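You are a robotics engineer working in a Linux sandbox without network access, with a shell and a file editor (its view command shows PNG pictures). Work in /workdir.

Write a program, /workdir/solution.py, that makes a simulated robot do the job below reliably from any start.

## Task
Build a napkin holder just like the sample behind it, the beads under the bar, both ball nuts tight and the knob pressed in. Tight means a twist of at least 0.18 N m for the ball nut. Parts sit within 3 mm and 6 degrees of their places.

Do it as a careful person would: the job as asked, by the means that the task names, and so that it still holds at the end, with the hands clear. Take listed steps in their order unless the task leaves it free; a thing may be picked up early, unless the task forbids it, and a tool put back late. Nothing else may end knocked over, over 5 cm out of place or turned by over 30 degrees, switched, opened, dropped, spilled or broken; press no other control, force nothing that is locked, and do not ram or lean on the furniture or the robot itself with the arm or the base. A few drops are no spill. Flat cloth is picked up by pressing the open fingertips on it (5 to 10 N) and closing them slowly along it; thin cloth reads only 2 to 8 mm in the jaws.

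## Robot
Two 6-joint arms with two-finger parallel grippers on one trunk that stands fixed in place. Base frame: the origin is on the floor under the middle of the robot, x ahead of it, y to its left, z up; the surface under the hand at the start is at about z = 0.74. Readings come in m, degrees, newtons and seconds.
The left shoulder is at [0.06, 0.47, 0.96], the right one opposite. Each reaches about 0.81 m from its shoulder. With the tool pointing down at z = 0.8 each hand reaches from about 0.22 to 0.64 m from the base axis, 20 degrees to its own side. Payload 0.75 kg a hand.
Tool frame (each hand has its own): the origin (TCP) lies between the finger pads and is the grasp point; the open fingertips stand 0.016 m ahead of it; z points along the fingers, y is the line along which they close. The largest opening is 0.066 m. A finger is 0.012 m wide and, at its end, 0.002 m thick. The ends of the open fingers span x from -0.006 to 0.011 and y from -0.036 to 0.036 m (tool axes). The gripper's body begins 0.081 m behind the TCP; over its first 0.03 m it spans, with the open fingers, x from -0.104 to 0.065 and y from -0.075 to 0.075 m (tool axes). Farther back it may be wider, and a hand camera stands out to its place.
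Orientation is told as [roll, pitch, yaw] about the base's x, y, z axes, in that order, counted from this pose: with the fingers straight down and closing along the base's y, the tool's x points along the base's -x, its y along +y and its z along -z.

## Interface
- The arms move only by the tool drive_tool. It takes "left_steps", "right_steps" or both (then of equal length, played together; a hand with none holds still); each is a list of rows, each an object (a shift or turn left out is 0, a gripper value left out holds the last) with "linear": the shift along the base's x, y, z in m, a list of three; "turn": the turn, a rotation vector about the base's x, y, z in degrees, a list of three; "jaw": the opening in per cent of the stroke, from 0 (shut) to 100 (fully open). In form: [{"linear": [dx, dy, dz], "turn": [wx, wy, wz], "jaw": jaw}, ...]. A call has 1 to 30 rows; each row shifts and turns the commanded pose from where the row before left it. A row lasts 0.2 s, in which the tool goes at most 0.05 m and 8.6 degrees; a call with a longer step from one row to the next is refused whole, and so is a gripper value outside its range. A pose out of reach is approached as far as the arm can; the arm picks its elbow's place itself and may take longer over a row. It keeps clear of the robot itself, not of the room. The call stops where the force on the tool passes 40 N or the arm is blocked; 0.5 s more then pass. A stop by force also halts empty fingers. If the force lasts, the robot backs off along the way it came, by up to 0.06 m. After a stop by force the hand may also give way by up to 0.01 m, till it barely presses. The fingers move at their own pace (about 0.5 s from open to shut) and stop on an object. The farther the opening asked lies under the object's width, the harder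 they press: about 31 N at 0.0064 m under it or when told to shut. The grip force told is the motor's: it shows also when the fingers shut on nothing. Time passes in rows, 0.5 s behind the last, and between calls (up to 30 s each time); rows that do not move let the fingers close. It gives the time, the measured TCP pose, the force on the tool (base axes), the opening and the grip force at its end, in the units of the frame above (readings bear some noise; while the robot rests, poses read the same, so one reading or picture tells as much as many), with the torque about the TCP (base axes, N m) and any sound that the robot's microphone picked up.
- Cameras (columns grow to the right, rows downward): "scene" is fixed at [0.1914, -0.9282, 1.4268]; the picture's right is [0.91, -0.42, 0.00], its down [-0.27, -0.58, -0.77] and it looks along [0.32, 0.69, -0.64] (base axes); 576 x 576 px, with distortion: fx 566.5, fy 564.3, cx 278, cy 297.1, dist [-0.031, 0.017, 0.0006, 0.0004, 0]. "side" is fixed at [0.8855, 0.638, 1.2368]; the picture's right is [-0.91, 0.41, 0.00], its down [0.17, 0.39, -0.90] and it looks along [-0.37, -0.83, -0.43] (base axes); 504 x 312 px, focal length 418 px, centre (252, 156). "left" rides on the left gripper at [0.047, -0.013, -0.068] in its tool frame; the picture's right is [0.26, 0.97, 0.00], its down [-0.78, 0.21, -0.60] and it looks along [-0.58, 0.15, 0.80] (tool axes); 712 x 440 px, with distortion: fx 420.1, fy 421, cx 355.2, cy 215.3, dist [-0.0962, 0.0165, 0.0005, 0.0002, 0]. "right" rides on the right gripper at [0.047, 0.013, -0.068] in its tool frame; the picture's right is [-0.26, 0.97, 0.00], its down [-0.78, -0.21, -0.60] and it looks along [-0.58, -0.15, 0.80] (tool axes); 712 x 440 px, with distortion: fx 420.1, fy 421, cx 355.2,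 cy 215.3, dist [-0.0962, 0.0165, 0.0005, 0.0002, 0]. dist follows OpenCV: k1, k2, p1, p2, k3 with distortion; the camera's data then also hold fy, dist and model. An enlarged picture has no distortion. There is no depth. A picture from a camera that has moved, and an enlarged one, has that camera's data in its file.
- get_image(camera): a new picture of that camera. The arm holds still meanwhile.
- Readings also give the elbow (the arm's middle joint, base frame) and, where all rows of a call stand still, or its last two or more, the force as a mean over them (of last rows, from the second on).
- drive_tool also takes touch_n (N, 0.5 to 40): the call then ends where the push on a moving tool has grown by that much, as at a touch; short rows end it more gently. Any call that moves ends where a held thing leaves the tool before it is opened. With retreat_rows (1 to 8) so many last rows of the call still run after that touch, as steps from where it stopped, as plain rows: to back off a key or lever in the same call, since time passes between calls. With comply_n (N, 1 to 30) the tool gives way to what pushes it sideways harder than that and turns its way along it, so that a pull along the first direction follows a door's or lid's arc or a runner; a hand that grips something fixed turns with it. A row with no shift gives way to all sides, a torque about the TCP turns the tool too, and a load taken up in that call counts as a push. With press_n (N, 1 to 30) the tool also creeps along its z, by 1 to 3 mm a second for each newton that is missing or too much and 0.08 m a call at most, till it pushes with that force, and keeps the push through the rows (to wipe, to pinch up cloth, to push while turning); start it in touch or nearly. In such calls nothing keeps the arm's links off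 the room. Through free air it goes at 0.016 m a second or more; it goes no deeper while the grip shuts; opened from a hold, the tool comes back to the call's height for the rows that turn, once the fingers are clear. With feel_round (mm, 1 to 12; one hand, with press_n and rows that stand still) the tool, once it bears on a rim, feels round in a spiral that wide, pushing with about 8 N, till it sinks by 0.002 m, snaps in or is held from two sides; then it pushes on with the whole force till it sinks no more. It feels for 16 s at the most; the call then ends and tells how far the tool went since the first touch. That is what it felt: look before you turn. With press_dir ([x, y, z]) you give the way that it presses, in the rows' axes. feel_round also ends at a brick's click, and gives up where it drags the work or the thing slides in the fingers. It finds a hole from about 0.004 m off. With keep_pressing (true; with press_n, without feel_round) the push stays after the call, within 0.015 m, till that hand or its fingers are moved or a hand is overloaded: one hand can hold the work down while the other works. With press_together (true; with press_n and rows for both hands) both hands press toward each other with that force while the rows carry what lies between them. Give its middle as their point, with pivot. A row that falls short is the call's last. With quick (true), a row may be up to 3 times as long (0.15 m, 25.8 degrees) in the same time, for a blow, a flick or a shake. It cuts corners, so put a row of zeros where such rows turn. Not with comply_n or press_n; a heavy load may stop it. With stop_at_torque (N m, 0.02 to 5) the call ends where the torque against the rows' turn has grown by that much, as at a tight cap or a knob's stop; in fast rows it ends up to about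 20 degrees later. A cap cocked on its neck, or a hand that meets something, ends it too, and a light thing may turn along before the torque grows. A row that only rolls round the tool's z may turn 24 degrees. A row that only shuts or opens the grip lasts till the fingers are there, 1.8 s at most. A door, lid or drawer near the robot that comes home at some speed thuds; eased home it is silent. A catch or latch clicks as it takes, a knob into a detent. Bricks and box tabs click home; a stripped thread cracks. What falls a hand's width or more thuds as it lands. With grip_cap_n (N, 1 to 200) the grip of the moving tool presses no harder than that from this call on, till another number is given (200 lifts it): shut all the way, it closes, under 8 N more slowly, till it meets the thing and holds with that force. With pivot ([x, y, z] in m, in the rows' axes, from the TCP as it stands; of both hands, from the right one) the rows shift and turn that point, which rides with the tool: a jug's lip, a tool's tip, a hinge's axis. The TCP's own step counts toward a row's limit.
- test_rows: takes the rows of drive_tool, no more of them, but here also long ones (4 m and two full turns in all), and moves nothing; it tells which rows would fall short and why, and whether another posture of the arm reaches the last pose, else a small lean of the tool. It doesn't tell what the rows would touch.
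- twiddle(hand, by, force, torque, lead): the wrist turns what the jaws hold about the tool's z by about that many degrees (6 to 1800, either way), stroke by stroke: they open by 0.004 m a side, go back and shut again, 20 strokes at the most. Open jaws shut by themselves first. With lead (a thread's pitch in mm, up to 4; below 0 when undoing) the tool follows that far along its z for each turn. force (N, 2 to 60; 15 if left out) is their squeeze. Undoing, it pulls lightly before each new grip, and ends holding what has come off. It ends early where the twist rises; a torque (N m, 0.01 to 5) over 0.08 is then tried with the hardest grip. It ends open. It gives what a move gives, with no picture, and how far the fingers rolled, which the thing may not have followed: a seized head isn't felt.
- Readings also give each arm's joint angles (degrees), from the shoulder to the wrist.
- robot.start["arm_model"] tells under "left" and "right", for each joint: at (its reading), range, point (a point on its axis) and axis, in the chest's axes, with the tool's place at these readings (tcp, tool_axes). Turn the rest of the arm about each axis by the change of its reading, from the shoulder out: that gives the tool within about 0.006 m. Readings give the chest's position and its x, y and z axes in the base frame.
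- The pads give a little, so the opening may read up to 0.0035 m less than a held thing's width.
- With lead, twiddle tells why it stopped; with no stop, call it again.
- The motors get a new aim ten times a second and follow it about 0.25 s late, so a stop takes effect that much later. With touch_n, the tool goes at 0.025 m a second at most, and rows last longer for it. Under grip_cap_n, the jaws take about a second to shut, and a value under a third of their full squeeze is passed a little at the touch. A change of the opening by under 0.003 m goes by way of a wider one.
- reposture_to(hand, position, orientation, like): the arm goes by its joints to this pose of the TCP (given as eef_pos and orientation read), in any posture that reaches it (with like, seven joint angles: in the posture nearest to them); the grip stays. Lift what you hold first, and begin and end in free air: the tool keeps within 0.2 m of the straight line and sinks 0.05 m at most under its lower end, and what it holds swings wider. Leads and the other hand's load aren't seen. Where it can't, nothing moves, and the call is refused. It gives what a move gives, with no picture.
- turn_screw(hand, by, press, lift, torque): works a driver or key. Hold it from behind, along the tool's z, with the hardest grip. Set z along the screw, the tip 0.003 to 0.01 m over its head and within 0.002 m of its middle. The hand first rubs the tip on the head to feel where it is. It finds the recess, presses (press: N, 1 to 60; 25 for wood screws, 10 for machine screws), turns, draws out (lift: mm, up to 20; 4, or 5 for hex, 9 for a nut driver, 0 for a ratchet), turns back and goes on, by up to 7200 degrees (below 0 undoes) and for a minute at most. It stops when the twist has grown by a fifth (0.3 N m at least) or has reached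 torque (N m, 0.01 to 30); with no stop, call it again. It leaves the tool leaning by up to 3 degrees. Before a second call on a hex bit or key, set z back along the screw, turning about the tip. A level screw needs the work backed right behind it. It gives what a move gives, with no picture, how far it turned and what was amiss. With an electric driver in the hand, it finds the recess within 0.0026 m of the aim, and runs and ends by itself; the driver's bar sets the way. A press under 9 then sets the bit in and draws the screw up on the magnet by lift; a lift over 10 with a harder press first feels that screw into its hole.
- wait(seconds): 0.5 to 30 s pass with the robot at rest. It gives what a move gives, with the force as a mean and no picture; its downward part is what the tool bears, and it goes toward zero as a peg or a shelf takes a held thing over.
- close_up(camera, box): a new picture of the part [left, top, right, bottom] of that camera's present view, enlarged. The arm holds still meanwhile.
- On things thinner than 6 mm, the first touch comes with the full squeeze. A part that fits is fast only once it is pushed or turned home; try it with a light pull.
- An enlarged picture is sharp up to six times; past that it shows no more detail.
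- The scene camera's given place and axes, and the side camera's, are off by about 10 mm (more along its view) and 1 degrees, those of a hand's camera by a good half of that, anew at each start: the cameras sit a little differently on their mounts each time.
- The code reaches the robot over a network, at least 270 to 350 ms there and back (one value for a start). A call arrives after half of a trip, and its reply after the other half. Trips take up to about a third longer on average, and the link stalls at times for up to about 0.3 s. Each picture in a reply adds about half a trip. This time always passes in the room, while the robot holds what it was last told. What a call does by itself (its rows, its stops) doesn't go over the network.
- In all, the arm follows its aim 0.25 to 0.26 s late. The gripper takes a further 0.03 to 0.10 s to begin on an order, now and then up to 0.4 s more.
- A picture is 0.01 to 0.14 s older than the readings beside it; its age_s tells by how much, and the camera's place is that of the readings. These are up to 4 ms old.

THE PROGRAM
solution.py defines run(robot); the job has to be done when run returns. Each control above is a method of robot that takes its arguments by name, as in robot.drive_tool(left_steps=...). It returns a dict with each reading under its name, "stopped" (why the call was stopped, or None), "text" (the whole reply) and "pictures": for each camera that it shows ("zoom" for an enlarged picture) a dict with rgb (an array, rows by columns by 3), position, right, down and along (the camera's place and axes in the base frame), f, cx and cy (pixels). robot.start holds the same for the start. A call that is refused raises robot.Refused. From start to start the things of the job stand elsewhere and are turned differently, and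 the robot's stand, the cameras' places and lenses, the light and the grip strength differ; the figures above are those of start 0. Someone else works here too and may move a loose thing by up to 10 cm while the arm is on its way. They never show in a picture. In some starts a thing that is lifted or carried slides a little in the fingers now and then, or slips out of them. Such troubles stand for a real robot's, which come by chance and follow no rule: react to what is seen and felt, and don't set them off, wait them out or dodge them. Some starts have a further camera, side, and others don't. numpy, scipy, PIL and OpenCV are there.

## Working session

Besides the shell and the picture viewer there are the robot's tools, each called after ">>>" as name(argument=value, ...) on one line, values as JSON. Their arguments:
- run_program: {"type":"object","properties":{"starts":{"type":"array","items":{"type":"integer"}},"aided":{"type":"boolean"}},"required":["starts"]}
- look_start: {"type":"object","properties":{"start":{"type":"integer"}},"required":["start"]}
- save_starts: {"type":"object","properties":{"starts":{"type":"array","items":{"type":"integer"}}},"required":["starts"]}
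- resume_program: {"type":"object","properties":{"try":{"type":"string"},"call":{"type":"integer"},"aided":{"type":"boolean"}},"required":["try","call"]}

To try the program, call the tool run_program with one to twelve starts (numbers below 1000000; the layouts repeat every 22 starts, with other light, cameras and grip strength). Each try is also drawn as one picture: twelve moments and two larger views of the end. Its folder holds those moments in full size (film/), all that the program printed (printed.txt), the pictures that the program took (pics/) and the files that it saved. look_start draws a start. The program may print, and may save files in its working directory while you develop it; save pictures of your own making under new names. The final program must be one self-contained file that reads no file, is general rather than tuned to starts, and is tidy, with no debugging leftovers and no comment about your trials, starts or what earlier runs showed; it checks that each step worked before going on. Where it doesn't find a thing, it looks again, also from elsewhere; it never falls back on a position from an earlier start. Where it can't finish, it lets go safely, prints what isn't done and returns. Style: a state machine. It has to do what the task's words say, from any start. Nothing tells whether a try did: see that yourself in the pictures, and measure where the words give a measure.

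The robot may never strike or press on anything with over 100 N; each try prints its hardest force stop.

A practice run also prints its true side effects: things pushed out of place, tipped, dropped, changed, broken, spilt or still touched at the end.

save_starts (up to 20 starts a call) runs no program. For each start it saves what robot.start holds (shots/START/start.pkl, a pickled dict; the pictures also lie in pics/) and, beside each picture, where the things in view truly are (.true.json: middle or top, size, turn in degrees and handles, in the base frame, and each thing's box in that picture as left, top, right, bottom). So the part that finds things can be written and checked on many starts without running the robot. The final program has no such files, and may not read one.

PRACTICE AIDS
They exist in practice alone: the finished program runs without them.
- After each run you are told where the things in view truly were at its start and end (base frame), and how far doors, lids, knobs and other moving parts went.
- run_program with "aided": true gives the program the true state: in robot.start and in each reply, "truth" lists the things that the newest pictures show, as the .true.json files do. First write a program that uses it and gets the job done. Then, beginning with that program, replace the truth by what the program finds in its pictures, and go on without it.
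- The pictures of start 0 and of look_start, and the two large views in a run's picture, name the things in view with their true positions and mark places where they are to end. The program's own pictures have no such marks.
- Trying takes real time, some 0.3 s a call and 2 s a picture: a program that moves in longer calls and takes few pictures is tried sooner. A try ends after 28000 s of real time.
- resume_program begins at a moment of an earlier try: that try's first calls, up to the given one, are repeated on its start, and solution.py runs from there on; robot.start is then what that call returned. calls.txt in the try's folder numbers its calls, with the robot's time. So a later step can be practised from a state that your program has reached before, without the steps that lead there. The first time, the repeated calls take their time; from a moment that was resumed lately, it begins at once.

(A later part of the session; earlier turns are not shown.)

```bash
cd /workdir; cat src/l_job.py
```

```text
# ---------------------------------------------------------------- the job

PATIENCE = 9        # how many troubles in a row are borne before the job is given up
STAMINA = 150       # how many states may pass without a further part being in place
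PULLS = 20          # how often the base is drawn or its way cleared, at the most


class Job:
    """The state machine: each state is a method that returns the next one."""

    def __init__(self, robot):
        self.robot, self.belief = robot, Belief()
        self.arms = [Arm(robot, self.belief, hand) for hand in ("left", "right")]
        self.world = World(self.belief)
        self.eyes = Eyes(robot, self.belief, self.world)
        self.planner = Planner(self.world, self.arms)
        self.hands = Hands(self.world, self.eyes, self.planner)
        self.move = self.seat = self.arm = self.way = None
        self.troubles = self.idle = self.progress = self.pulls = 0
        self.awkward, self.doubts = [], []
        self.makeshift = False      # whether the base has had to be drawn for the sake of a single seat

    def run(self, state):
        while state:
            self.idle += 1
            state = self.leave if self.idle > STAMINA else state
            try:
                note_state(self, state)  #dbg
                state = state()
            except (Trouble, self.robot.Refused) as trouble:
                print(trouble)
                log("TROUBLE", trouble)  #dbg
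                self.troubles += 1
                state = None if state == self.leave else self.recover if self.troubles < PATIENCE else self.leave

    # getting one's bearings

    def survey(self):
        """Take the arms out of the way and find the fixtures."""
        world, eyes = self.world, self.eyes
        for arm in self.arms:
            eyes.learn_mount(arm, None if self.troubles else self.robot.start["pictures"][arm.hand])
            self.hands.park(arm)
        views = eyes.scene_views(WORK if self.troubles else None)
        for fixture in (world.sample, world.rack, world.tray, world.base):
            eyes.align(views)
            if not eyes.find_fixture(fixture, views, eyes.scene_camera, ["scene"]):
                raise Trouble(f"the {fixture.name} was not found")
            eyes.balance("scene", views[0], fixture)
        return self.calibrate

    def calibrate(self):
        """Let each hand see the fixtures from several sides, which tells the arm's errors and their exact places."""
        world = self.world
        for arm in [arm for arm in self.arms if arm.held] or self.arms[::-1]:
            side = -math.copysign(1, arm.shoulder[1])
            own = min(world.rack, world.tray, key=lambda fixture: norm(fixture.T[:3, 3] - arm.shoulder))
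            for fixture, distance, turn, slope in ((own, 0.34, 0, 15), (world.base, 0.38, 0, 25), (world.base, 0.32, 70, 20),
                                                   (world.base, 0.32, -60, 30)):
                self.hands.view(arm, fixture.T[:3, 3], distance, turn * side, slope)
        log("CASTS", *[(c, len(v), self.eyes.cast(c)) for c, v in self.eyes.casts.items()])  #dbg
        if any(arm.held for arm in self.arms):
            return self.choose
        return self.take_stock if world.parts else self.read_sample

    def read_sample(self):
        """See in the sample which spindles are to be dark and which pale; a hidden one is like its fellow in the other row."""
        target, seen = self.world.sample.T[:3, 3] + UP * 0.05, []
        for arm in self.arms:
            self.hands.park(arm)
        closer = (self.hands.view(arm, target, distance, turn, 50)
                  for distance, turn, arm in itertools.product((0.32, 0.44, 0.56), (40, -40), self.arms))
        for view in filter(None, itertools.chain([self.eyes.scene_close_up(target)], closer)):
            seen.append(self.eyes.sample_woods(view))
            woods = np.ma.masked_invalid(seen).mean(0).filled(math.nan)
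            woods = np.where(np.isnan(woods), np.roll(woods, 4), woods)
            dark, pale = np.sort(woods)[3:5]
            log("PATTERN", (woods > dark).astype(int), woods)  #dbg
            if np.isfinite(woods).all() and pale > dark + 0.35 - 0.05 * self.troubles:
                self.world.lay_out([SPINDLES[int(wood > dark)] for wood in woods])
                return self.take_stock
        raise Trouble("the sample's spindles cannot be made out")

    def take_stock(self):
        """Make sure from the scene camera of where the fixtures and the loose parts are, and find those that are not there."""
        world, eyes = self.world, self.eyes
        for arm in self.arms:
            self.hands.park(arm)
        views = eyes.scene_views(WORK)
        for fixture in world.fixtures[:3]:
            before = fixture.T
            if not eyes.confirm(fixture, views) and eyes.find_fixture(fixture, views, eyes.scene_camera, ["scene"]):
                if norm(difference(fixture.T, before) * vec(1, 1, 1, 0.1, 0.1, 0.1)) > 0.005:
                    return self.calibrate
            eyes.align(views)
        eyes.find_parts(views, [part for part in world.parts if not part.arm and not part.done], 0.07)
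        eyes.review(views)
        return self.choose

    def search(self):
        """Look with the hands' cameras for the parts that are nowhere to be seen."""
        world, eyes = self.world, self.eyes
        missing = world.missing
        places = [part.last_seen for part in missing if part.last_seen is not None]
        places += [fixture.T[:3, 3] for fixture in (world.rack, world.base, world.tray)]
        grid = [vec(x, y, TRAY_Z) for x in (0.3, 0.47, 0.64) for y in np.arange(-0.66, 0.45, 0.18)]
        eyes.refuted.clear()
        for place in places + sorted(grid, key=lambda point: norm(point - places[0])):
            view = self.hands.view(self.hands.nearest(place), vec(*place[:2], TRAY_Z), 0.3, (0, 50, -50)[self.troubles % 3])
            if view:
                eyes.find_seated(view, missing, world.stage)
                eyes.find_parts([view], [part for part in missing if part.local is None], 0.2, around(place, 0.18))
            if not world.missing:
                return self.choose
        for part in missing:
            part.sought = True
        if world.missing:
            for part in world.things(*world.fixtures):
                if not part.seat and part.kind.tint is world.missing[0].kind.tint:
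                    part.move(None)
            self.troubles += PATIENCE // 3
            raise Trouble(f"a {world.missing[0].kind.name} is nowhere to be seen")
        return self.choose

    def recover(self):
        """Get one's bearings again after a trouble. A part in hand stays over the table, and is to be taken anew."""
        world, eyes = self.world, self.eyes
        for arm in self.arms:
            arm.planned = arm.q
        if not world.parts:
            return self.survey
        fixture = self.seat.fixture if self.seat else world.base
        arm = self.hands.nearest(fixture.T[:3, 3])
        if not arm.held:
            return self.take_stock
        for turn in (0, 45, -45):
            view = self.hands.view(arm, fixture.T[:3, 3], 0.36, turn)
            if view and fixture in view.marks:
                arm.held.failed.append((arm, arm.held.grasp))
                arm.held.grasp = Grasp(arm.held.grasp.T, min(arm.held.grasp.width, arm.width + 0.002), fitting=False)
                return self.choose
            if view and eyes.find_fixture(fixture, [view], arm.camera_function(arm.q), arm.names, around(fixture.T[:3, 3], 0.1)):
                return self.calibrate
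        return self.take_stock

    # the work

    def choose(self):
        """Decide what to do next."""
        world, planner = self.world, self.planner
        done = sum(seat.done for seat in world.seats)
        if done > self.progress:
            for seat in world.seats:
                seat.done &= not (self.troubles and seat.kind is PLATE)     # nothing holds it, so it may have been disturbed
            self.progress, self.troubles, self.idle = done, 0, 0
        if not world.stage:
            return self.leave
        held = next((arm.held for arm in self.arms if arm.held), None)
        if not held and world.missing:
            return self.search
        if not held and not any(seat.part for seat in world.stage):
            self.way = self.pulls < PULLS and not self.makeshift and planner.pulls(planner.unhandiness, 1.2 + 0.4 * self.pulls)
            if self.way:
                return self.shift_base
            self.awkward = [] if done else planner.stranded()
            if self.awkward:
                return self.loosen
        for seat in sorted(world.stage, key=planner.urgency):
            self.seat, self.arm = seat, None
            if seat.part and seat.part.kind is seat.kind and not held:
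                return self.screw if seat.kind is NUT and not seat.fast else self.check
            self.move = None if seat.part or held and held.kind is not seat.kind else planner.route(seat)
            if self.move:
                log("MOVE", seat.kind.name, self.move.arm.hand, "%.1f/%.1f" % (self.move.effort, self.move.cost), self.move.final,  #dbg
                    self.move.part.T[:3, 3], self.move.spot[:3, 3])  #dbg
                return self.carry if held else self.pick
        log("NO ROUTE", world.stage[0].kind.name)  #dbg
        if held:
            self.move = planner.stow(held)
            return self.carry if self.move else self.leave
        self.way = self.pulls < PULLS and planner.pulls(planner.shortfall, 0.2)
        if self.way:
            self.makeshift = True
            return self.shift_base
        self.awkward = [part for part in world.parts if not part.done and part.shoves < SHOVES
                        and any(seat.kind is part.kind for seat in world.stage)]
        return self.loosen if self.awkward else self.leave

    def loosen(self):
        """Bring a part that lies awkwardly to where it can be taken: carry it there, or else draw it out."""
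        world, planner = self.world, self.planner
        part = min(self.awkward, key=lambda part: part.shoves)
        part.shoves += 1
        self.seat = None
        self.move = planner.stow(part, lambda points: world.off_base(points) > 0.035)
        log("LOOSEN", part.kind.name, part.T[:3, 3], part.T[2, :3], self.move and self.move.effort)  #dbg
        if self.move and self.move.effort < AWKWARD:
            part.shoves += 2
            return self.pick
        drag = None if part.seat else planner.drag(part)
        if drag:
            log("DRAG", drag.arm.hand, "%.1f/%.1f" % (drag.effort, drag.cost), drag.shift * 1e3)  #dbg
            self.hands.drag(drag)
        elif self.move:
            return self.pick
        else:
            part.shoves, part.stuck = part.shoves + 1, True
            view = self.hands.view(self.hands.nearest(part.T[:3, 3]), part.T[:3, 3], 0.2, (0, 60, -60)[part.shoves % 3])
            if view:
                self.hands.regard(view, part)
        return self.choose

    def shift_base(self):
        """Clear the way for the base, and draw it within reach."""
        world, pulls = self.world, self.way
        self.pulls, self.seat = self.pulls + 1, None
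        outline = np.vstack([apply(T, BASE_AREA) for _, T in pulls])
        swept = cKDTree(outline[:, :2])
        log("PULLS", [int(r) for r, _ in pulls], difference(pulls[-1][1], world.base.T) * U6)  #dbg
        for part in world.things(*world.fixtures):
            points = apply(part.T, part.kind.bulk)
            if not part.seat and points[:, 2].min() < TABLE_Z + 0.012 and swept.query(points[:, :2])[0].min() < 0.012:
                self.move = self.planner.stow(part, lambda points: swept.query(points[..., :2])[0] > 0.03)
                if self.move:
                    return self.pick
        rod = pulls[0][0]
        arm = self.hands.pull(rod, [T for _, T in itertools.takewhile(lambda pull: pull[0] == rod, pulls[:5])])
        view = self.hands.view(arm, world.base.T[:3, 3], 0.3, 0, 20)
        log("base", difference(world.base.T, pulls[-1][1]) * U6)  #dbg
        if not view or world.base not in view.marks:
            raise Trouble("the base is not where it was drawn")
        return self.choose

    def pick(self):
        return self.carry if self.hands.pick(self.move) else self.choose

    def carry(self):
        move = self.move
        self.arm, self.seat = move.arm, move.seat
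        if not move.seat:
            self.hands.set_down(move.arm, move.spot)
            return self.choose
        if move.part.kind is NUT:
            self.hands.start_nut(move.arm, move.seat)
            return self.screw
        self.hands.put_in(move.arm, move.seat, move.final)
        return self.check if move.final else self.choose

    def screw(self):
        """Turn the nut, stroke by stroke, down its rod until it meets the collar; the last strokes are slower."""
        seat, hands = self.seat, self.hands
        self.arm = self.arm or hands.reach_nut(seat)
        for _ in range(16):
            hands.wind_back(self.arm, seat)
            if seat.snug:
                return self.tighten
            seat.snug = hands.stroke(self.arm, (11 if hands.height(seat.part, seat) < 0.0035 else 20) * DEG)
        raise Trouble("the ball nut does not come down")

    def tighten(self):
        """Turn the nut on slowly until it withstands the full twist; if the fingers slip, they press down less."""
        seat, twists = self.seat, []
        for press in (6, 6, 3, 3, 0, 0):
            twists.append(self.hands.wrench(self.arm, press))
            seat.fast = twists[-1] >= TIGHT
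            if seat.fast:
                return self.check
            if len(twists) > 1 and max(twists) < 0.04:
                seat.snug = False
                return self.screw
            self.hands.wind_back(self.arm, seat)
        self.doubts.append(f"a ball nut slips in the fingers at {max(twists):.2f} N m")
        seat.fast = True
        return self.check

    def check(self):
        """See that the part sits all the way down in its seat, if need be from several sides."""
        seat, part, hands = self.seat, self.seat.part, self.hands
        arm = self.arm or hands.nearest(seat.T[:3, 3])
        if self.arm:
            hands.rise(arm, 0.022)
        margin = 0.003 if seat.fast or seat.failures > 1 else 0.0016 if seat.push else 0.0022
        heights, located = [], False
        for turn in [None] * bool(self.arm) + [0, 60, -60]:
            view = self.eyes.look(arm) if turn is None else hands.view(arm, seat.T[:3, 3], 0.22, turn, 35)
            if view and seat.fixture in view.marks:
                located = True
                if self.eyes.inspect(view, seat):
                    heights.append(hands.height(part, seat))
                    log("CHECK", seat.kind.name, "%.1f" % (heights[-1] * 1e3))  #dbg
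                    if -0.003 < heights[-1] < margin:
                        seat.done = part.kind is not KNOB or seat.fast or seat.failures > 1
                        return self.choose if seat.done else self.press
                    if len(heights) > 1 and min(heights) > 0:
                        break
        if heights and max(heights) > 0:
            return self.press
        if located:
            part.lose()
        raise Trouble(f"the {seat.kind.name} is not in its place")

    def press(self):
        """Press home a part that stands too high, a long one on both its ends; if that does not help, put it in anew."""
        seat, part = self.seat, self.seat.part
        seat.failures += 1
        if seat.failures > 5 or part.kind is NUT:
            self.doubts.append(f"a {part.kind.name} does not seem to sit all the way down")
            seat.done = True
            return self.choose
        if seat.failures == 3:
            part.move(part.T)
            return self.choose
        top = np.abs(part.T[2, :3]) @ part.kind.high
        for along in (-0.045, 0.045) if part.kind.length > 0.1 else (0.0,):
            self.arm = self.hands.poke(seat, apply(part.T, (along, 0, 0)) + UP * top)
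        return self.check

    def leave(self):
        """Tell what is not done, put down what is in hand, and take the hands away."""
        undone = [seat.kind.name for seat in self.world.seats if not seat.done]
        if undone or not self.world.seats:
            print("Not done:", ", ".join(undone) or "the whole holder")
        for doubt in self.doubts:
            print("Not done:", doubt)
        for arm in self.arms:
            arm.planned = arm.q
            if arm.held:
                move = self.planner.stow(arm.held)
                self.hands.put_down(arm, move and move.spot)
        for arm in self.arms:
            self.hands.park(arm)


def run(robot):
    job = Job(robot)
    job.run(job.survey)
```

```bash
cd /workdir; cat src/k_hands.py
```

```text
# ---------------------------------------------------------------- handling

ROD_GRASPS = sum((pinch(14, floor, tilt, cost=floor / 40) for floor in (28, 55, 82) for tilt in (0, 12, 24, 36, 45)), [])
NUT_GRASPS = sum((pinch(25, 86, tilt) for tilt in (0, 12, 24, 36)), [])
PROBES = [np.zeros(3)] * 3 + [radius * MM * heading((k + radius) * 2.1) for radius in (1.1, 1.6, 2.2) for k in range(3)]
WOUND_BACK = 162 * DEG      # how far the last joint turns to each side in a stroke on a nut
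NUT_DEPTH, NUT_JAW = 0.005, 0.037     # how far ahead of the tool's origin a nut is gripped, and the opening between strokes
TIGHT = 0.18                # N m


class Hands:
    """What the arms can do: get about, look, take, put down, put in, press, screw and pull."""

    def __init__(self, world, eyes, planner):
        self.world, self.eyes, self.planner, self.arms = world, eyes, planner, planner.arms

    # getting about

    def above(self, arm, T, height, step=0.025):
        """Joint angles that rise from T by up to that height, drawn toward the shoulder as far as the arm's length asks."""
        inward, path = unit((arm.shoulder - T[:3, 3]) * vec(1, 1, 0)), []
        for z in np.linspace(0, height, math.ceil(height / step) + 1)[1:]:
            tries = (arm.joints_for(shifted(T, UP * z + inward * d), 4 * DEG) for d in np.arange(0, 0.1, 0.004))
            path += list(itertools.islice((q for q in tries if q is not None), 1))
        return path

    def headroom(self, arm, path, relief, width):
        poses = np.array([arm.tool_at(q) for q in path])
        points = list(hand_points(poses, width, 0.0))
        if arm.held:
            points.append(spread_out(poses @ arm.held.local, arm.held.kind.bulk))
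        return min(relief.rooms(np.hstack(points), 19)[0].min(), clear_of_beam(poses).min() + 0.012)

    def go(self, arm, T, jaw=None, height=0.0):
        """Go to that height over a pose: up, across at the lowest level that is clear, and down."""
        end = arm.joints_for(T, 4 * DEG)
        if end is None:
            raise Trouble(f"the {arm.hand} hand cannot get there")
        relief, width = Relief(self.world.things()), max(arm.width, jaw or 0)
        rising = [arm.planned] + self.above(arm, arm.tool_at(arm.planned), 0.2)
        sinking = ([end] + self.above(arm, T, height))[-1:]
        sinking += self.above(arm, arm.tool_at(sinking[0]), 0.2)
        ways = []
        for level in np.arange(TABLE_Z, 1.15, 0.02):
            up, down = (path[:1] + [q for q in path[1:] if arm.tool_at(q)[2, 3] < level] for path in (rising, sinking))
            if not ways or (len(up), len(down)) != (len(ways[-1][1]), len(ways[-1][2])):
                ways.append((self.headroom(arm, up[-1:] + arm.swing(up[-1], down[-1], 0.015), relief, width), up, down))
                if ways[-1][0] > 0.014:
                    break
        room, up, down = max(ways, key=lambda way: way[0])
        log("go", arm.hand, T[:3, 3], "room %.0f" % (room * 1e3), len(up), len(down))  #dbg
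        if room < 0.002:
            raise Trouble(f"the {arm.hand} hand has no clear way")
        if len(up) > 1 and jaw is not None:
            arm.drive(up[1:])
            up = up[-1:]
        arm.drive(up[1:] + up[1:][-1:] + arm.swing(up[-1], down[-1], 0.032 if arm.held else 0.044) + down[::-1], jaw)

    def park(self, arm):
        side = math.copysign(1, arm.shoulder[1])
        T = pose(arm.shoulder + vec(0.2, side * 0.1, 0.09), tool_axes(side * 1.6))
        if norm((arm.T - T)[:3, 3]) > 0.03:
            self.go(arm, T)

    def travel(self, arm, T, jaw=None, height=0.0):
        for other in self.arms:
            if other is not arm:
                self.park(other)
        self.go(arm, T, jaw, height)

    def view(self, arm, target, distance=0.3, turn=0, slope=20):
        """Look at a point from that far, turned from the arm's own direction and sloping by about so many degrees."""
        radial = math.atan2(*(target - arm.shoulder)[1::-1])
        ray = arm.mount[:3, :3] @ unit(vec(0, -0.2, 1))
        ways = np.array(list(itertools.product(range(-150, 151, 15), range(0, 51, 10), distance + vec(0, 0.04, 0.08))))
        axes = (tool_axes(radial + a * DEG, (b - 24) * DEG) for a, b, _ in ways)
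        poses = np.array([pose(target - R @ (ray * way[2] + arm.mount[:3, 3]), R) for R, way in zip(axes, ways)])
        cost = arm.strain(poses) + (((ways - (turn, slope, distance)) / (40, 15, 0.04)) ** 2).sum(1)
        cost[poses[:, 2, 3] < 0.93] = np.inf
        if not np.isfinite(cost.min()):
            return None
        self.travel(arm, poses[cost.argmin()], None if arm.held else STROKE)
        return self.eyes.look(arm)

    def nearest(self, point):
        """The arm that has something in hand, or else the one nearer to the point."""
        return min(self.arms, key=lambda arm: (not arm.held, norm(point - arm.shoulder)))

    def hover(self, arm, T, target, jaw):
        """Go to a pose over T, clear of the target, from which the camera has that in view, and look."""
        poses = np.array([shifted(T, UP * up - T[:3, 2] * back + T[:3, 0] * vec(1, 1, 0) * aside)
                          for up in (0, 0.018, 0.036, 0.06, 0.09) for back in (0, 0.02, 0.04) for aside in (0, 0.025, 0.05)])
        seen = np.array([apply(inv(P @ arm.mount), target) for P in poses])
        relief, height = Relief(self.world.things()), poses[:, 2, 3] - T[2, 3]
        low = height < max(0.034, relief.top(target, 3) + 0.012 - apply(T, TIP)[2])
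        cost = (np.maximum(np.abs(np.arctan2(seen[:, 1], seen[:, 2])) / DEG - 17, 0) / 4) ** 2 + 9 * low
        cost += 15 * np.linalg.norm((poses - T)[:, :3, 3], axis=1)
        cost += arm.strain(poses) + crowding(relief, shifted(poses, -UP * 0.012), jaw, 0.0)
        self.travel(arm, poses[cost.argmin()] if np.isfinite(cost.min()) else shifted(T, UP * 0.04), jaw)
        return self.eyes.look(arm)

    def sight(self, arm, fixture, insist=True):
        """Make sure of how the held part sits and of the fixture's place, if need be from nearby where more of that shows."""
        eyes, start = self.eyes, arm.tool_at(arm.planned)
        view = eyes.look(arm)
        if arm.held:
            eyes.check_hold(view, arm)
            if arm.width < arm.held.grasp.width - 0.0036:
                raise Trouble(f"the {arm.held.kind.name} has slid in the fingers")
        if fixture in view.marks or not insist and eyes.outline_shown(view, fixture, view.T) < 150:
            return
        relief, gaze, choices = Relief(self.world.things()), view.rays(view.centre - (0, 0.35 * view.f[1]))[0], []
        for up, share in itertools.product((0.03, 0.06, 0.1), (0, 0.25, 0.5, 0.75, 1)):
            offset = (fixture.T - view.T)[:3, 3] - UP * up
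            shift = UP * up + share * (offset - gaze * offset[2] / min(gaze[2], -0.4)) * vec(1, 1, 0)
            q = arm.joints_for(shifted(start, shift))
            if q is not None and self.headroom(arm, [q], relief, arm.width) > 0.004:
                shown = eyes.outline_shown(view, fixture, shifted(view.T, shift))
                choices.append((1000 * norm(shift) - min(shown, 220), shifted(start, shift)))
        for _, T in sorted(choices, key=lambda choice: choice[0])[:6:2]:
            self.go(arm, T)
            if fixture in eyes.look(arm).marks:
                return self.go(arm, start, height=0.008)
        raise Trouble(f"the {fixture.name} is not where it was")

    def poise(self, arm, T):
        """From nearby, come over the pose and down into it, ready to go on down."""
        q, offset = arm.joints_for(T, 6 * DEG), apply(arm.T, TIP) - apply(T, TIP)
        if q is None:
            raise Trouble(f"the {arm.hand} hand cannot get there")
        over = arm.joints_for(shifted(T, UP * offset[2]), 6 * DEG) if offset[2] > 0.012 and norm(offset[:2]) > 0.005 else None
        path = [] if over is None else arm.swing(arm.planned, over, 0.025) + [over]
        arm.drive(path + arm.swing(arm.planned if over is None else over, q, 0.025), run_up=arm.sides(q, -UP))

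    def lower(self, arm, depth, pace=0.004):
        count = max(math.ceil(abs(depth) / pace), 1)
        if arm.slide([-UP * depth / count] * count, rest=1)["stopped"]:
            raise Trouble(f"the {arm.hand} hand ran into something")

    def rise(self, arm, height):
        """Go straight up by that height, however far the command had been ahead of the tool."""
        arm.planned = arm.q
        arm.drive(self.above(arm, arm.T, height, 0.006), rest=1)

    def descend(self, arm, point, level, pace=0.005):
        """Go down till the point of the tool is at the level or is held up; tells by how much it stays above."""
        spare, depth = 0.008, apply(arm.T, point)[2] - level
        for _ in range(4):
            if depth < 0.0008 or spare < 0:
                break
            self.lower(arm, depth, pace)
            depth = apply(arm.T, point)[2] - level
            spare -= depth
        return depth

    def come_down(self, arm, T, point, within=0.0008, clear=0.0):
        """Go straight down into the pose from above it, where the tool is clear; tells by how much the tool stays short."""
        self.poise(arm, shifted(T, UP * max(clear, 0.02)))
        if clear > 0.02:
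            arm.settle(shifted(T, UP * clear), point, 0.002)
            self.lower(arm, clear - 0.02, 0.007)
        arm.settle(shifted(T, UP * 0.02), point, within)
        short = self.descend(arm, point, apply(T, point)[2])
        log("down", difference(arm.T @ pose(point), T @ pose(point)) * U6, arm.force)  #dbg
        return short

    # taking and leaving

    def regard(self, view, part, reach=0.03):
        """Make sure of a loose part's place in a view."""
        if not self.eyes.refind(view, part, reach):
            if self.eyes.displays(view, part):
                self.eyes.refuted.append((part.kind, part.T[:3, 3]))
            part.lose()
            raise Trouble(f"a {part.kind.name} is not where it was")

    def approach(self, arm, T, part, jaw):
        """Hover over T and make sure of the part's place: from there, or from farther off if too little of it shows."""
        view = self.hover(arm, T, apply(T, TIP), jaw)
        if self.eyes.displays(view, part):
            return self.regard(view, part)
        start = arm.tool_at(arm.planned)
        self.regard(self.view(arm, part.T[:3, 3], 0.22) or view, part)
        self.go(arm, start, jaw)

    def pick(self, move):
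        """Take the part, or find that it lies otherwise than the move supposed."""
        arm, part, plain = move.arm, move.part, move.grasp.plain
        for _ in range(3):
            self.approach(arm, move.taking, part, plain.width + 2 * move.grasp.gap + 0.001)
            grasps = [grasp for grasp in part.kind.grasps if grasp.plain is plain]
            new = self.planner.takes(arm, part, Relief(self.world.things(part)), grasps, move.taking).get(plain)
            if not new or new.effort > move.effort + 2.5:
                return False
            change, gap = difference(new.taking, move.taking), move.grasp.gap
            move.taking, move.grasp = new.taking, new.grasp
            if norm(change[:3]) < 0.01 and norm(change[3:]) < 16 * DEG and gap == move.grasp.gap:
                break
        part.failed.append((arm, plain))
        clear = apply(part.T, part.kind.bulk)[:, 2].max() + 0.008 - apply(move.taking, TIP)[2]
        if self.come_down(arm, move.taking, TIP, clear=clear * (clear > 0.024)) > 0.0025:
            raise Trouble(f"the fingers did not get down beside the {part.kind.name}")
        if abs(apply(inv(arm.T) @ move.taking, TIP)[1]) > 0.0016:
            arm.planned = arm.q
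            arm.drive(arm.straight(arm.T, move.taking, 0.002) or [], rest=1)
            log("centred", difference(arm.T @ pose(TIP), move.taking @ pose(TIP)) * U6, "y %.1f" % (apply(inv(arm.T) @ move.taking, TIP)[1] * 1e3), arm.force)  #dbg
        gentle = part.seat is not None and move.grasp is not plain
        arm.play([], 0.0, **({"grip_cap_n": 5} if gentle else {}))
        log("grip %.1f %.1f" % (arm.width * 1e3, arm.squeeze), difference(arm.T, move.taking) * U6, arm.force)  #dbg
        if not -0.0042 < arm.width - plain.width < 0.001 + 0.004 * gentle:
            arm.play([], plain.width + 2 * move.grasp.gap, grip_cap_n=200)
            raise Trouble(f"the fingers did not close on the {part.kind.name}")
        offset = apply(inv(arm.T) @ move.taking, TIP) - TIP
        part.move(arm.T @ pose(offset * vec(1, 0, 1)) @ inv(plain.T), arm=arm)
        part.grasp = plain
        self.rise(arm, 0.022)
        log("lift", difference(arm.T, move.taking) * U6, arm.force)  #dbg
        if gentle:
            arm.play([], 0.0, grip_cap_n=200)
        part.failed.pop()
        return True

    def letting_go(self, arm, spot, lift, seat=None):
        """The tool's pose that has the held part at the spot, in the handiest of the turns that are alike."""
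        part = arm.held
        grasp, relief = Grasp(inv(part.local), part.grasp.width), Relief(self.world.things())
        for drop in DROPS[:1 if seat else None]:
            found = options(arm, shifted(spot, UP * drop) @ part.kind.alike, [grasp], relief, lift, marks=marks_of(seat), tight=True)
            if found:
                return found[grasp][1]
        raise Trouble(f"the {part.kind.name} cannot be put there as it is held")

    def let_go(self, arm, T, seat=None):
        part = arm.held
        arm.relax(0.0)
        part.move(T, seat)
        arm.play([], part.grasp.width + 0.008)

    def set_down(self, arm, spot):
        part = arm.held
        self.travel(arm, self.letting_go(arm, spot, 0.022), height=0.04)
        self.eyes.check_hold(self.eyes.look(arm), arm)
        if self.come_down(arm, self.letting_go(arm, spot, 0.022), part.local[:3, 3], 0.003) > 0.004:
            raise Trouble(f"the {part.kind.name} met something on its way down")
        self.let_go(arm, Relief(self.world.things()).lay(part.kind, part.T))
        self.rise(arm, 0.02)

    def drag(self, move):
        """Draw a part along the table under the shut fingertips, or find that it lies otherwise than the move supposed."""
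        arm, part, before = move.arm, move.part, move.part.T
        self.approach(arm, move.taking, part, 0.0)
        slip, shift = (part.T - before)[:3, 3], move.shift
        if norm(slip) > 0.005 or abs(abs(part.T[2, 2]) - abs(before[2, 2])) > 0.3:
            return
        self.come_down(arm, shifted(move.taking, slip - UP * 0.0015), TIP)
        path = arm.straight(arm.T, shifted(arm.T, shift + 0.006 * unit(shift)), 0.005)
        if not path:
            raise Trouble(f"the {arm.hand} hand cannot get there")
        arm.planned, start = arm.q, arm.T
        arm.drive([arm.q] * 7 + path[:23], press_n=3, press_dir=[0, 0, -1])
        log("dragged", difference(arm.T, start) * U6, shift * 1e3, arm.force)  #dbg
        arm.lose_aim()
        part.move(shifted(move.spot, (slip + (arm.T - start)[:3, 3] - shift) * vec(1, 1, 0)))
        self.rise(arm, 0.03)
        self.regard(self.view(arm, part.T[:3, 3], 0.22) or self.eyes.look(arm), part, 0.02 + norm(shift))

    def put_down(self, arm, spot):
        """Get rid of the held part gently: over the spot if it can be reached, else right where the hand is."""
        if spot is not None:
            with contextlib.suppress(Trouble):
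                self.travel(arm, self.letting_go(arm, spot, 0.022), height=0.04)
        part = arm.held
        if part:
            points = np.vstack([apply(part.T, part.kind.bulk), hand_points(arm.T[None], arm.width, 0.0)[0][0]])
            with contextlib.suppress(Trouble):
                self.descend(arm, TIP, apply(arm.T, TIP)[2] - Relief(self.world.things()).rooms(points, 1)[0], 0.008)
            self.let_go(arm, part.T)

    # putting in

    def height(self, part, seat):
        return part.T[2, 3] - seat.T[2, 3]

    def sink(self, arm, seat, entry):
        """Let the held part gently down past a height at which it has to find its way in; tells whether it did."""
        part, borne = arm.held, 0.0
        for _ in range(5):
            over = self.height(part, seat) - entry
            if over < -0.0035 or arm.force[2] > 6 or borne > 5:
                break
            if over > 0.001:
                self.lower(arm, over + 0.0035, 0.003)
            else:
                borne += 2.5
                arm.bear(2.5, rest=1)
            log("sink", difference(part.T, shifted(seat.T, UP * entry))[:3] * 1e3, arm.force, borne)  #dbg
        return self.height(part, seat) < entry - 0.003

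    def enter(self, arm, seat, placed):
        """Bring the held part over a seat and start it in; placed is the part's pose there, in the fixture's axes.

        Where it comes to bear on the rim, it is lifted and tried again, a little to one side after another."""
        part, entry, drift = arm.held, seat.entries[0], np.zeros(3)
        span, foot = part.kind.high[0] * (part.kind.length > 0.06), -placed[2, :3] * part.kind.depth

        def tool(offset=0.0):
            return shifted(seat.fixture.T @ placed, UP * (entry + 0.006) + offset) @ inv(part.local)
        self.travel(arm, tool(), height=0.016)
        self.sight(arm, seat.fixture)
        for attempt, probe in enumerate(PROBES):
            self.poise(arm, tool(probe - drift))
            self.sight(arm, seat.fixture, attempt % 3 == 2)
            arm.settle(tool(probe - drift), apply(part.local, foot), 0.0006, span)
            if self.sink(arm, seat, entry):
                return
            drift += 0.4 * (apply(part.T, foot) - seat.T[:3, 3] - probe) * vec(1, 1, 0)
            drift *= min(1.0, 0.001 / norm(drift))
            self.rise(arm, 0.012)
        raise Trouble(f"the {part.kind.name} does not go in")

    def thread(self, arm, seat, entry):
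        """Sway the held part slowly down past a further height; where it is caught and bears hard, it is eased off first."""
        part = arm.held
        self.descend(arm, part.local[:3, 3], seat.T[2, 3] + entry + 0.003, 0.006)
        for attempt in range(20):
            log("second", (part.T - shifted(seat.T, UP * entry))[:3, 3] * 1e3, arm.force)  #dbg
            if self.height(part, seat) < entry - 0.003:
                return
            if arm.force[2] > 6.5 + 0.3 * attempt:
                self.rise(arm, 0.004)
                arm.drive(arm.straight(arm.T, shifted(arm.T, -UP * 0.0015), 0.002) or [])
                log("eased", (part.T - shifted(seat.T, UP * entry))[:3, 3] * 1e3, arm.force)  #dbg
            arm.sway(np.r_[(2.3 + 0.1 * attempt) * MM * heading(1.2 * attempt), UP * (attempt % 2) * DEG], 0.0022)
        self.rise(arm, 0.025)
        raise Trouble(f"the {part.kind.name} does not go over the spindles")

    def insert(self, arm, seat):
        """Bring the held part down into a seat, as far as it goes by itself; tells its pose there in the fixture's axes."""
        part, arm.snapped = arm.held, False
        placed = inv(seat.fixture.T) @ self.letting_go(arm, seat.T, seat.entries[0] + 0.005, seat) @ part.local
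        self.enter(arm, seat, placed)
        for entry in seat.entries[1:]:
            self.thread(arm, seat, entry)
        self.descend(arm, part.local[:3, 3], seat.T[2, 3], 0.007 if seat.entries[-1] > 0.02 else 0.003)
        log("in", difference(part.T, seat.fixture.T @ placed) * U6, arm.force)  #dbg
        return placed

    def push(self, arm, seat):
        """Press down on a part as hard as its seat asks, the harder the more often it has stood too high."""
        arm.bear(min(max(seat.push, 10) + 4 * seat.failures, 32) - max(arm.force[2] - 3, 0), rest=2)
        seat.fast |= arm.snapped
        log("push", arm.T[:3, 3] * 1e3, arm.force)  #dbg

    def put_in(self, arm, seat, final):
        part = arm.held
        placed = self.insert(arm, seat)
        if final and seat.push:
            log("before", arm.T[:3, 3] * 1e3)  #dbg
            self.push(arm, seat)
        self.let_go(arm, shifted(seat.fixture.T @ placed, UP * max(self.height(part, seat), 0)), seat)

    def poke(self, seat, point):
        """Press on a point of a seated part with the shut fingertips; tells with which arm, if any can."""
        relief = Relief(self.world.things(seat.part))
        found = [(cost + grasp.cost, arm, T) for arm in self.arms
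                 for grasp, (cost, T) in options(arm, pose(point) @ UPRIGHT, POKES, relief, 0.022, marks=marks_of(seat)).items()]
        if not found:
            return None
        _, arm, T = min(found, key=lambda item: item[0])
        local, arm.snapped = inv(seat.fixture.T) @ T, False
        self.travel(arm, T, 0.0, 0.035)
        self.sight(arm, seat.fixture)
        self.come_down(arm, shifted(seat.fixture.T @ local, -UP * 0.002), TIP)
        self.push(arm, seat)
        arm.relax(0.0)
        return arm

    # screwing

    def winding(self, arm, point):
        """The upright pose over a point from which the last joint has a whole stroke before it."""
        poses = np.array([pose(point, tool_axes(a * DEG)) for a in range(0, 360, 2)])
        miss = np.abs(arm.solve(poses)[:, 5] + WOUND_BACK)
        if np.isnan(miss).all():
            raise Trouble(f"the {arm.hand} hand cannot get there")
        return poses[np.nanargmin(miss)]

    def start_nut(self, arm, seat):
        """Set the held nut on its rod and give it the first turn."""
        nut = arm.held
        R = self.winding(arm, seat.T[:3, 3] + UP * seat.entries[0])[:3, :3]
        self.enter(arm, seat, inv(seat.fixture.T) @ pose(seat.T[:3, 3], R @ nut.local[:3, :3]))
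        arm.roll(WOUND_BACK - arm.q[5], 20 * DEG)
        arm.relax(0.005)
        nut.move(shifted(seat.T, UP * 0.005), seat)
        seat.snug = False
        arm.play([], NUT_JAW)

    def reach_nut(self, seat):
        """Come down with open fingers about a nut that is on its rod."""
        arm = self.nearest(seat.T[:3, 3])
        self.travel(arm, self.winding(arm, seat.part.T[:3, 3] + UP * NUT_DEPTH), NUT_JAW, 0.035)
        self.wind_back(arm, seat)
        return arm

    def wind_back(self, arm, seat):
        """Turn the open fingers back for a new stroke, and see to it that the nut is well between them."""
        arm.roll(-WOUND_BACK - arm.q[5], 23.5 * DEG)
        for slack in (1.0, 1.0, 1.2, 1.5):
            if not self.eyes.follow_nut(arm, seat):
                seat.part.lose()
                raise Trouble("the ball nut is not on its rod")
            place = seat.part.T[:3, 3]
            if (np.abs(apply(inv(arm.T), place) - UP * NUT_DEPTH) < slack * mm(2, 3, 4.5)).all():
                return
            arm.planned = arm.q
            self.come_down(arm, self.winding(arm, place + UP * NUT_DEPTH), np.zeros(3))
            arm.relax(0.001)
        raise Trouble("the fingers do not come to stand about the ball nut")

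    def grip_nut(self, arm):
        arm.play([], 0.0)
        if abs(arm.width - 0.023) > 0.003:
            arm.play([], NUT_JAW)
            raise Trouble("the fingers did not close on the ball nut")

    def stroke(self, arm, rate):
        """Grip the nut, spin it and let it go; tells whether it met resistance."""
        self.grip_nut(arm)
        stop = arm.roll(2 * WOUND_BACK, rate, stop_at_torque=0.1)["stopped"]
        log("twist", bool(stop), "q6 %.0f" % (arm.q[5] / DEG), arm.moment, arm.force, "w %.1f" % (arm.width * 1e3))  #dbg
        snug = bool(stop) or arm.moment[2] > 0.16
        if not snug:
            arm.idling.append(arm.moment[2])
        arm.play([], NUT_JAW)
        return snug

    def wrench(self, arm, press):
        """Twist the nut on in small steps, pressing so that the base stays; tells what twist it has surely withstood.

        Readings are noisy, so the fewer of them agree on a twist, the more is taken off it."""
        self.grip_nut(arm)
        arm.bear(press)
        readings, twist = [], 0.0
        while len(readings) < 14 and twist < TIGHT + 0.02 * (len(readings) < 10):
            arm.roll(3 * DEG, 1.5 * DEG)
            readings.append(arm.moment[2] - np.mean(arm.idling))
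            twist = max([twist] + [np.mean(readings[-n:]) - 0.045 / math.sqrt(n) for n in range(2, len(readings) + 1)])
        log("WRENCH", press, "%.3f idle %.3f grip %.1f" % (twist, np.mean(arm.idling), arm.squeeze), np.array(readings), arm.force)  #dbg
        arm.bear(-press)
        arm.play([], NUT_JAW)
        arm.relax(0.0)
        return twist

    # moving the base

    def pull(self, rod, poses):
        """Draw the base along by one of its rods, so that it goes through about these poses."""
        base = self.world.base
        places = [apply(T, RODS[rod]) for T in [base.T] + poses]
        distance = self.planner.distances(np.array(places))
        arm = self.arms[distance.max(1).argmin()]
        offset = places[distance[self.arms.index(arm)].argmax()] - places[0]
        capped = any(seat.kind is NUT and seat.part and norm((seat.T[:3, 3] - places[0])[:2]) < 0.01 for seat in self.world.seats)
        grasps, thickness, jaw = (NUT_GRASPS, 0.023, NUT_JAW) if capped else (ROD_GRASPS, 0.005, 0.026)
        found = options(arm, pose(places[0]) @ UPRIGHT, grasps, Relief(self.world.things()), 0.03, tight=True)
        found = [(cost + grasp.cost + min(arm.strain(shifted(T, offset)), 9), T) for grasp, (cost, T) in found.items()]
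        if not found:
            raise Trouble("the base's rod cannot be reached")
        T = min(found, key=lambda item: item[0])[1]
        self.travel(arm, T, jaw, ROD_TOP + BASE_Z + 0.025 + 0.015 * capped - apply(T, TIP)[2])
        self.sight(arm, base)
        self.come_down(arm, shifted(T, apply(base.T, RODS[rod]) - places[0]), TIP, 0.0015)
        arm.play([], 0.0)
        if abs(arm.width - thickness) > 0.003:
            arm.play([], jaw)
            raise Trouble("the fingers did not close on the base's rod")
        start, path, goal = arm.T, [], base.T
        for a, b, after in zip(places, places[1:], poses):
            piece = arm.straight(shifted(start, a - places[0]), shifted(start, b - places[0]), 0.006)
            if piece is None:
                break
            path, goal = path + piece, after
        self.eyes.base_drawn(goal, rod)
        try:
            arm.drive(path, rest=1)
        finally:
            arm.play([], jaw)
        return arm
```

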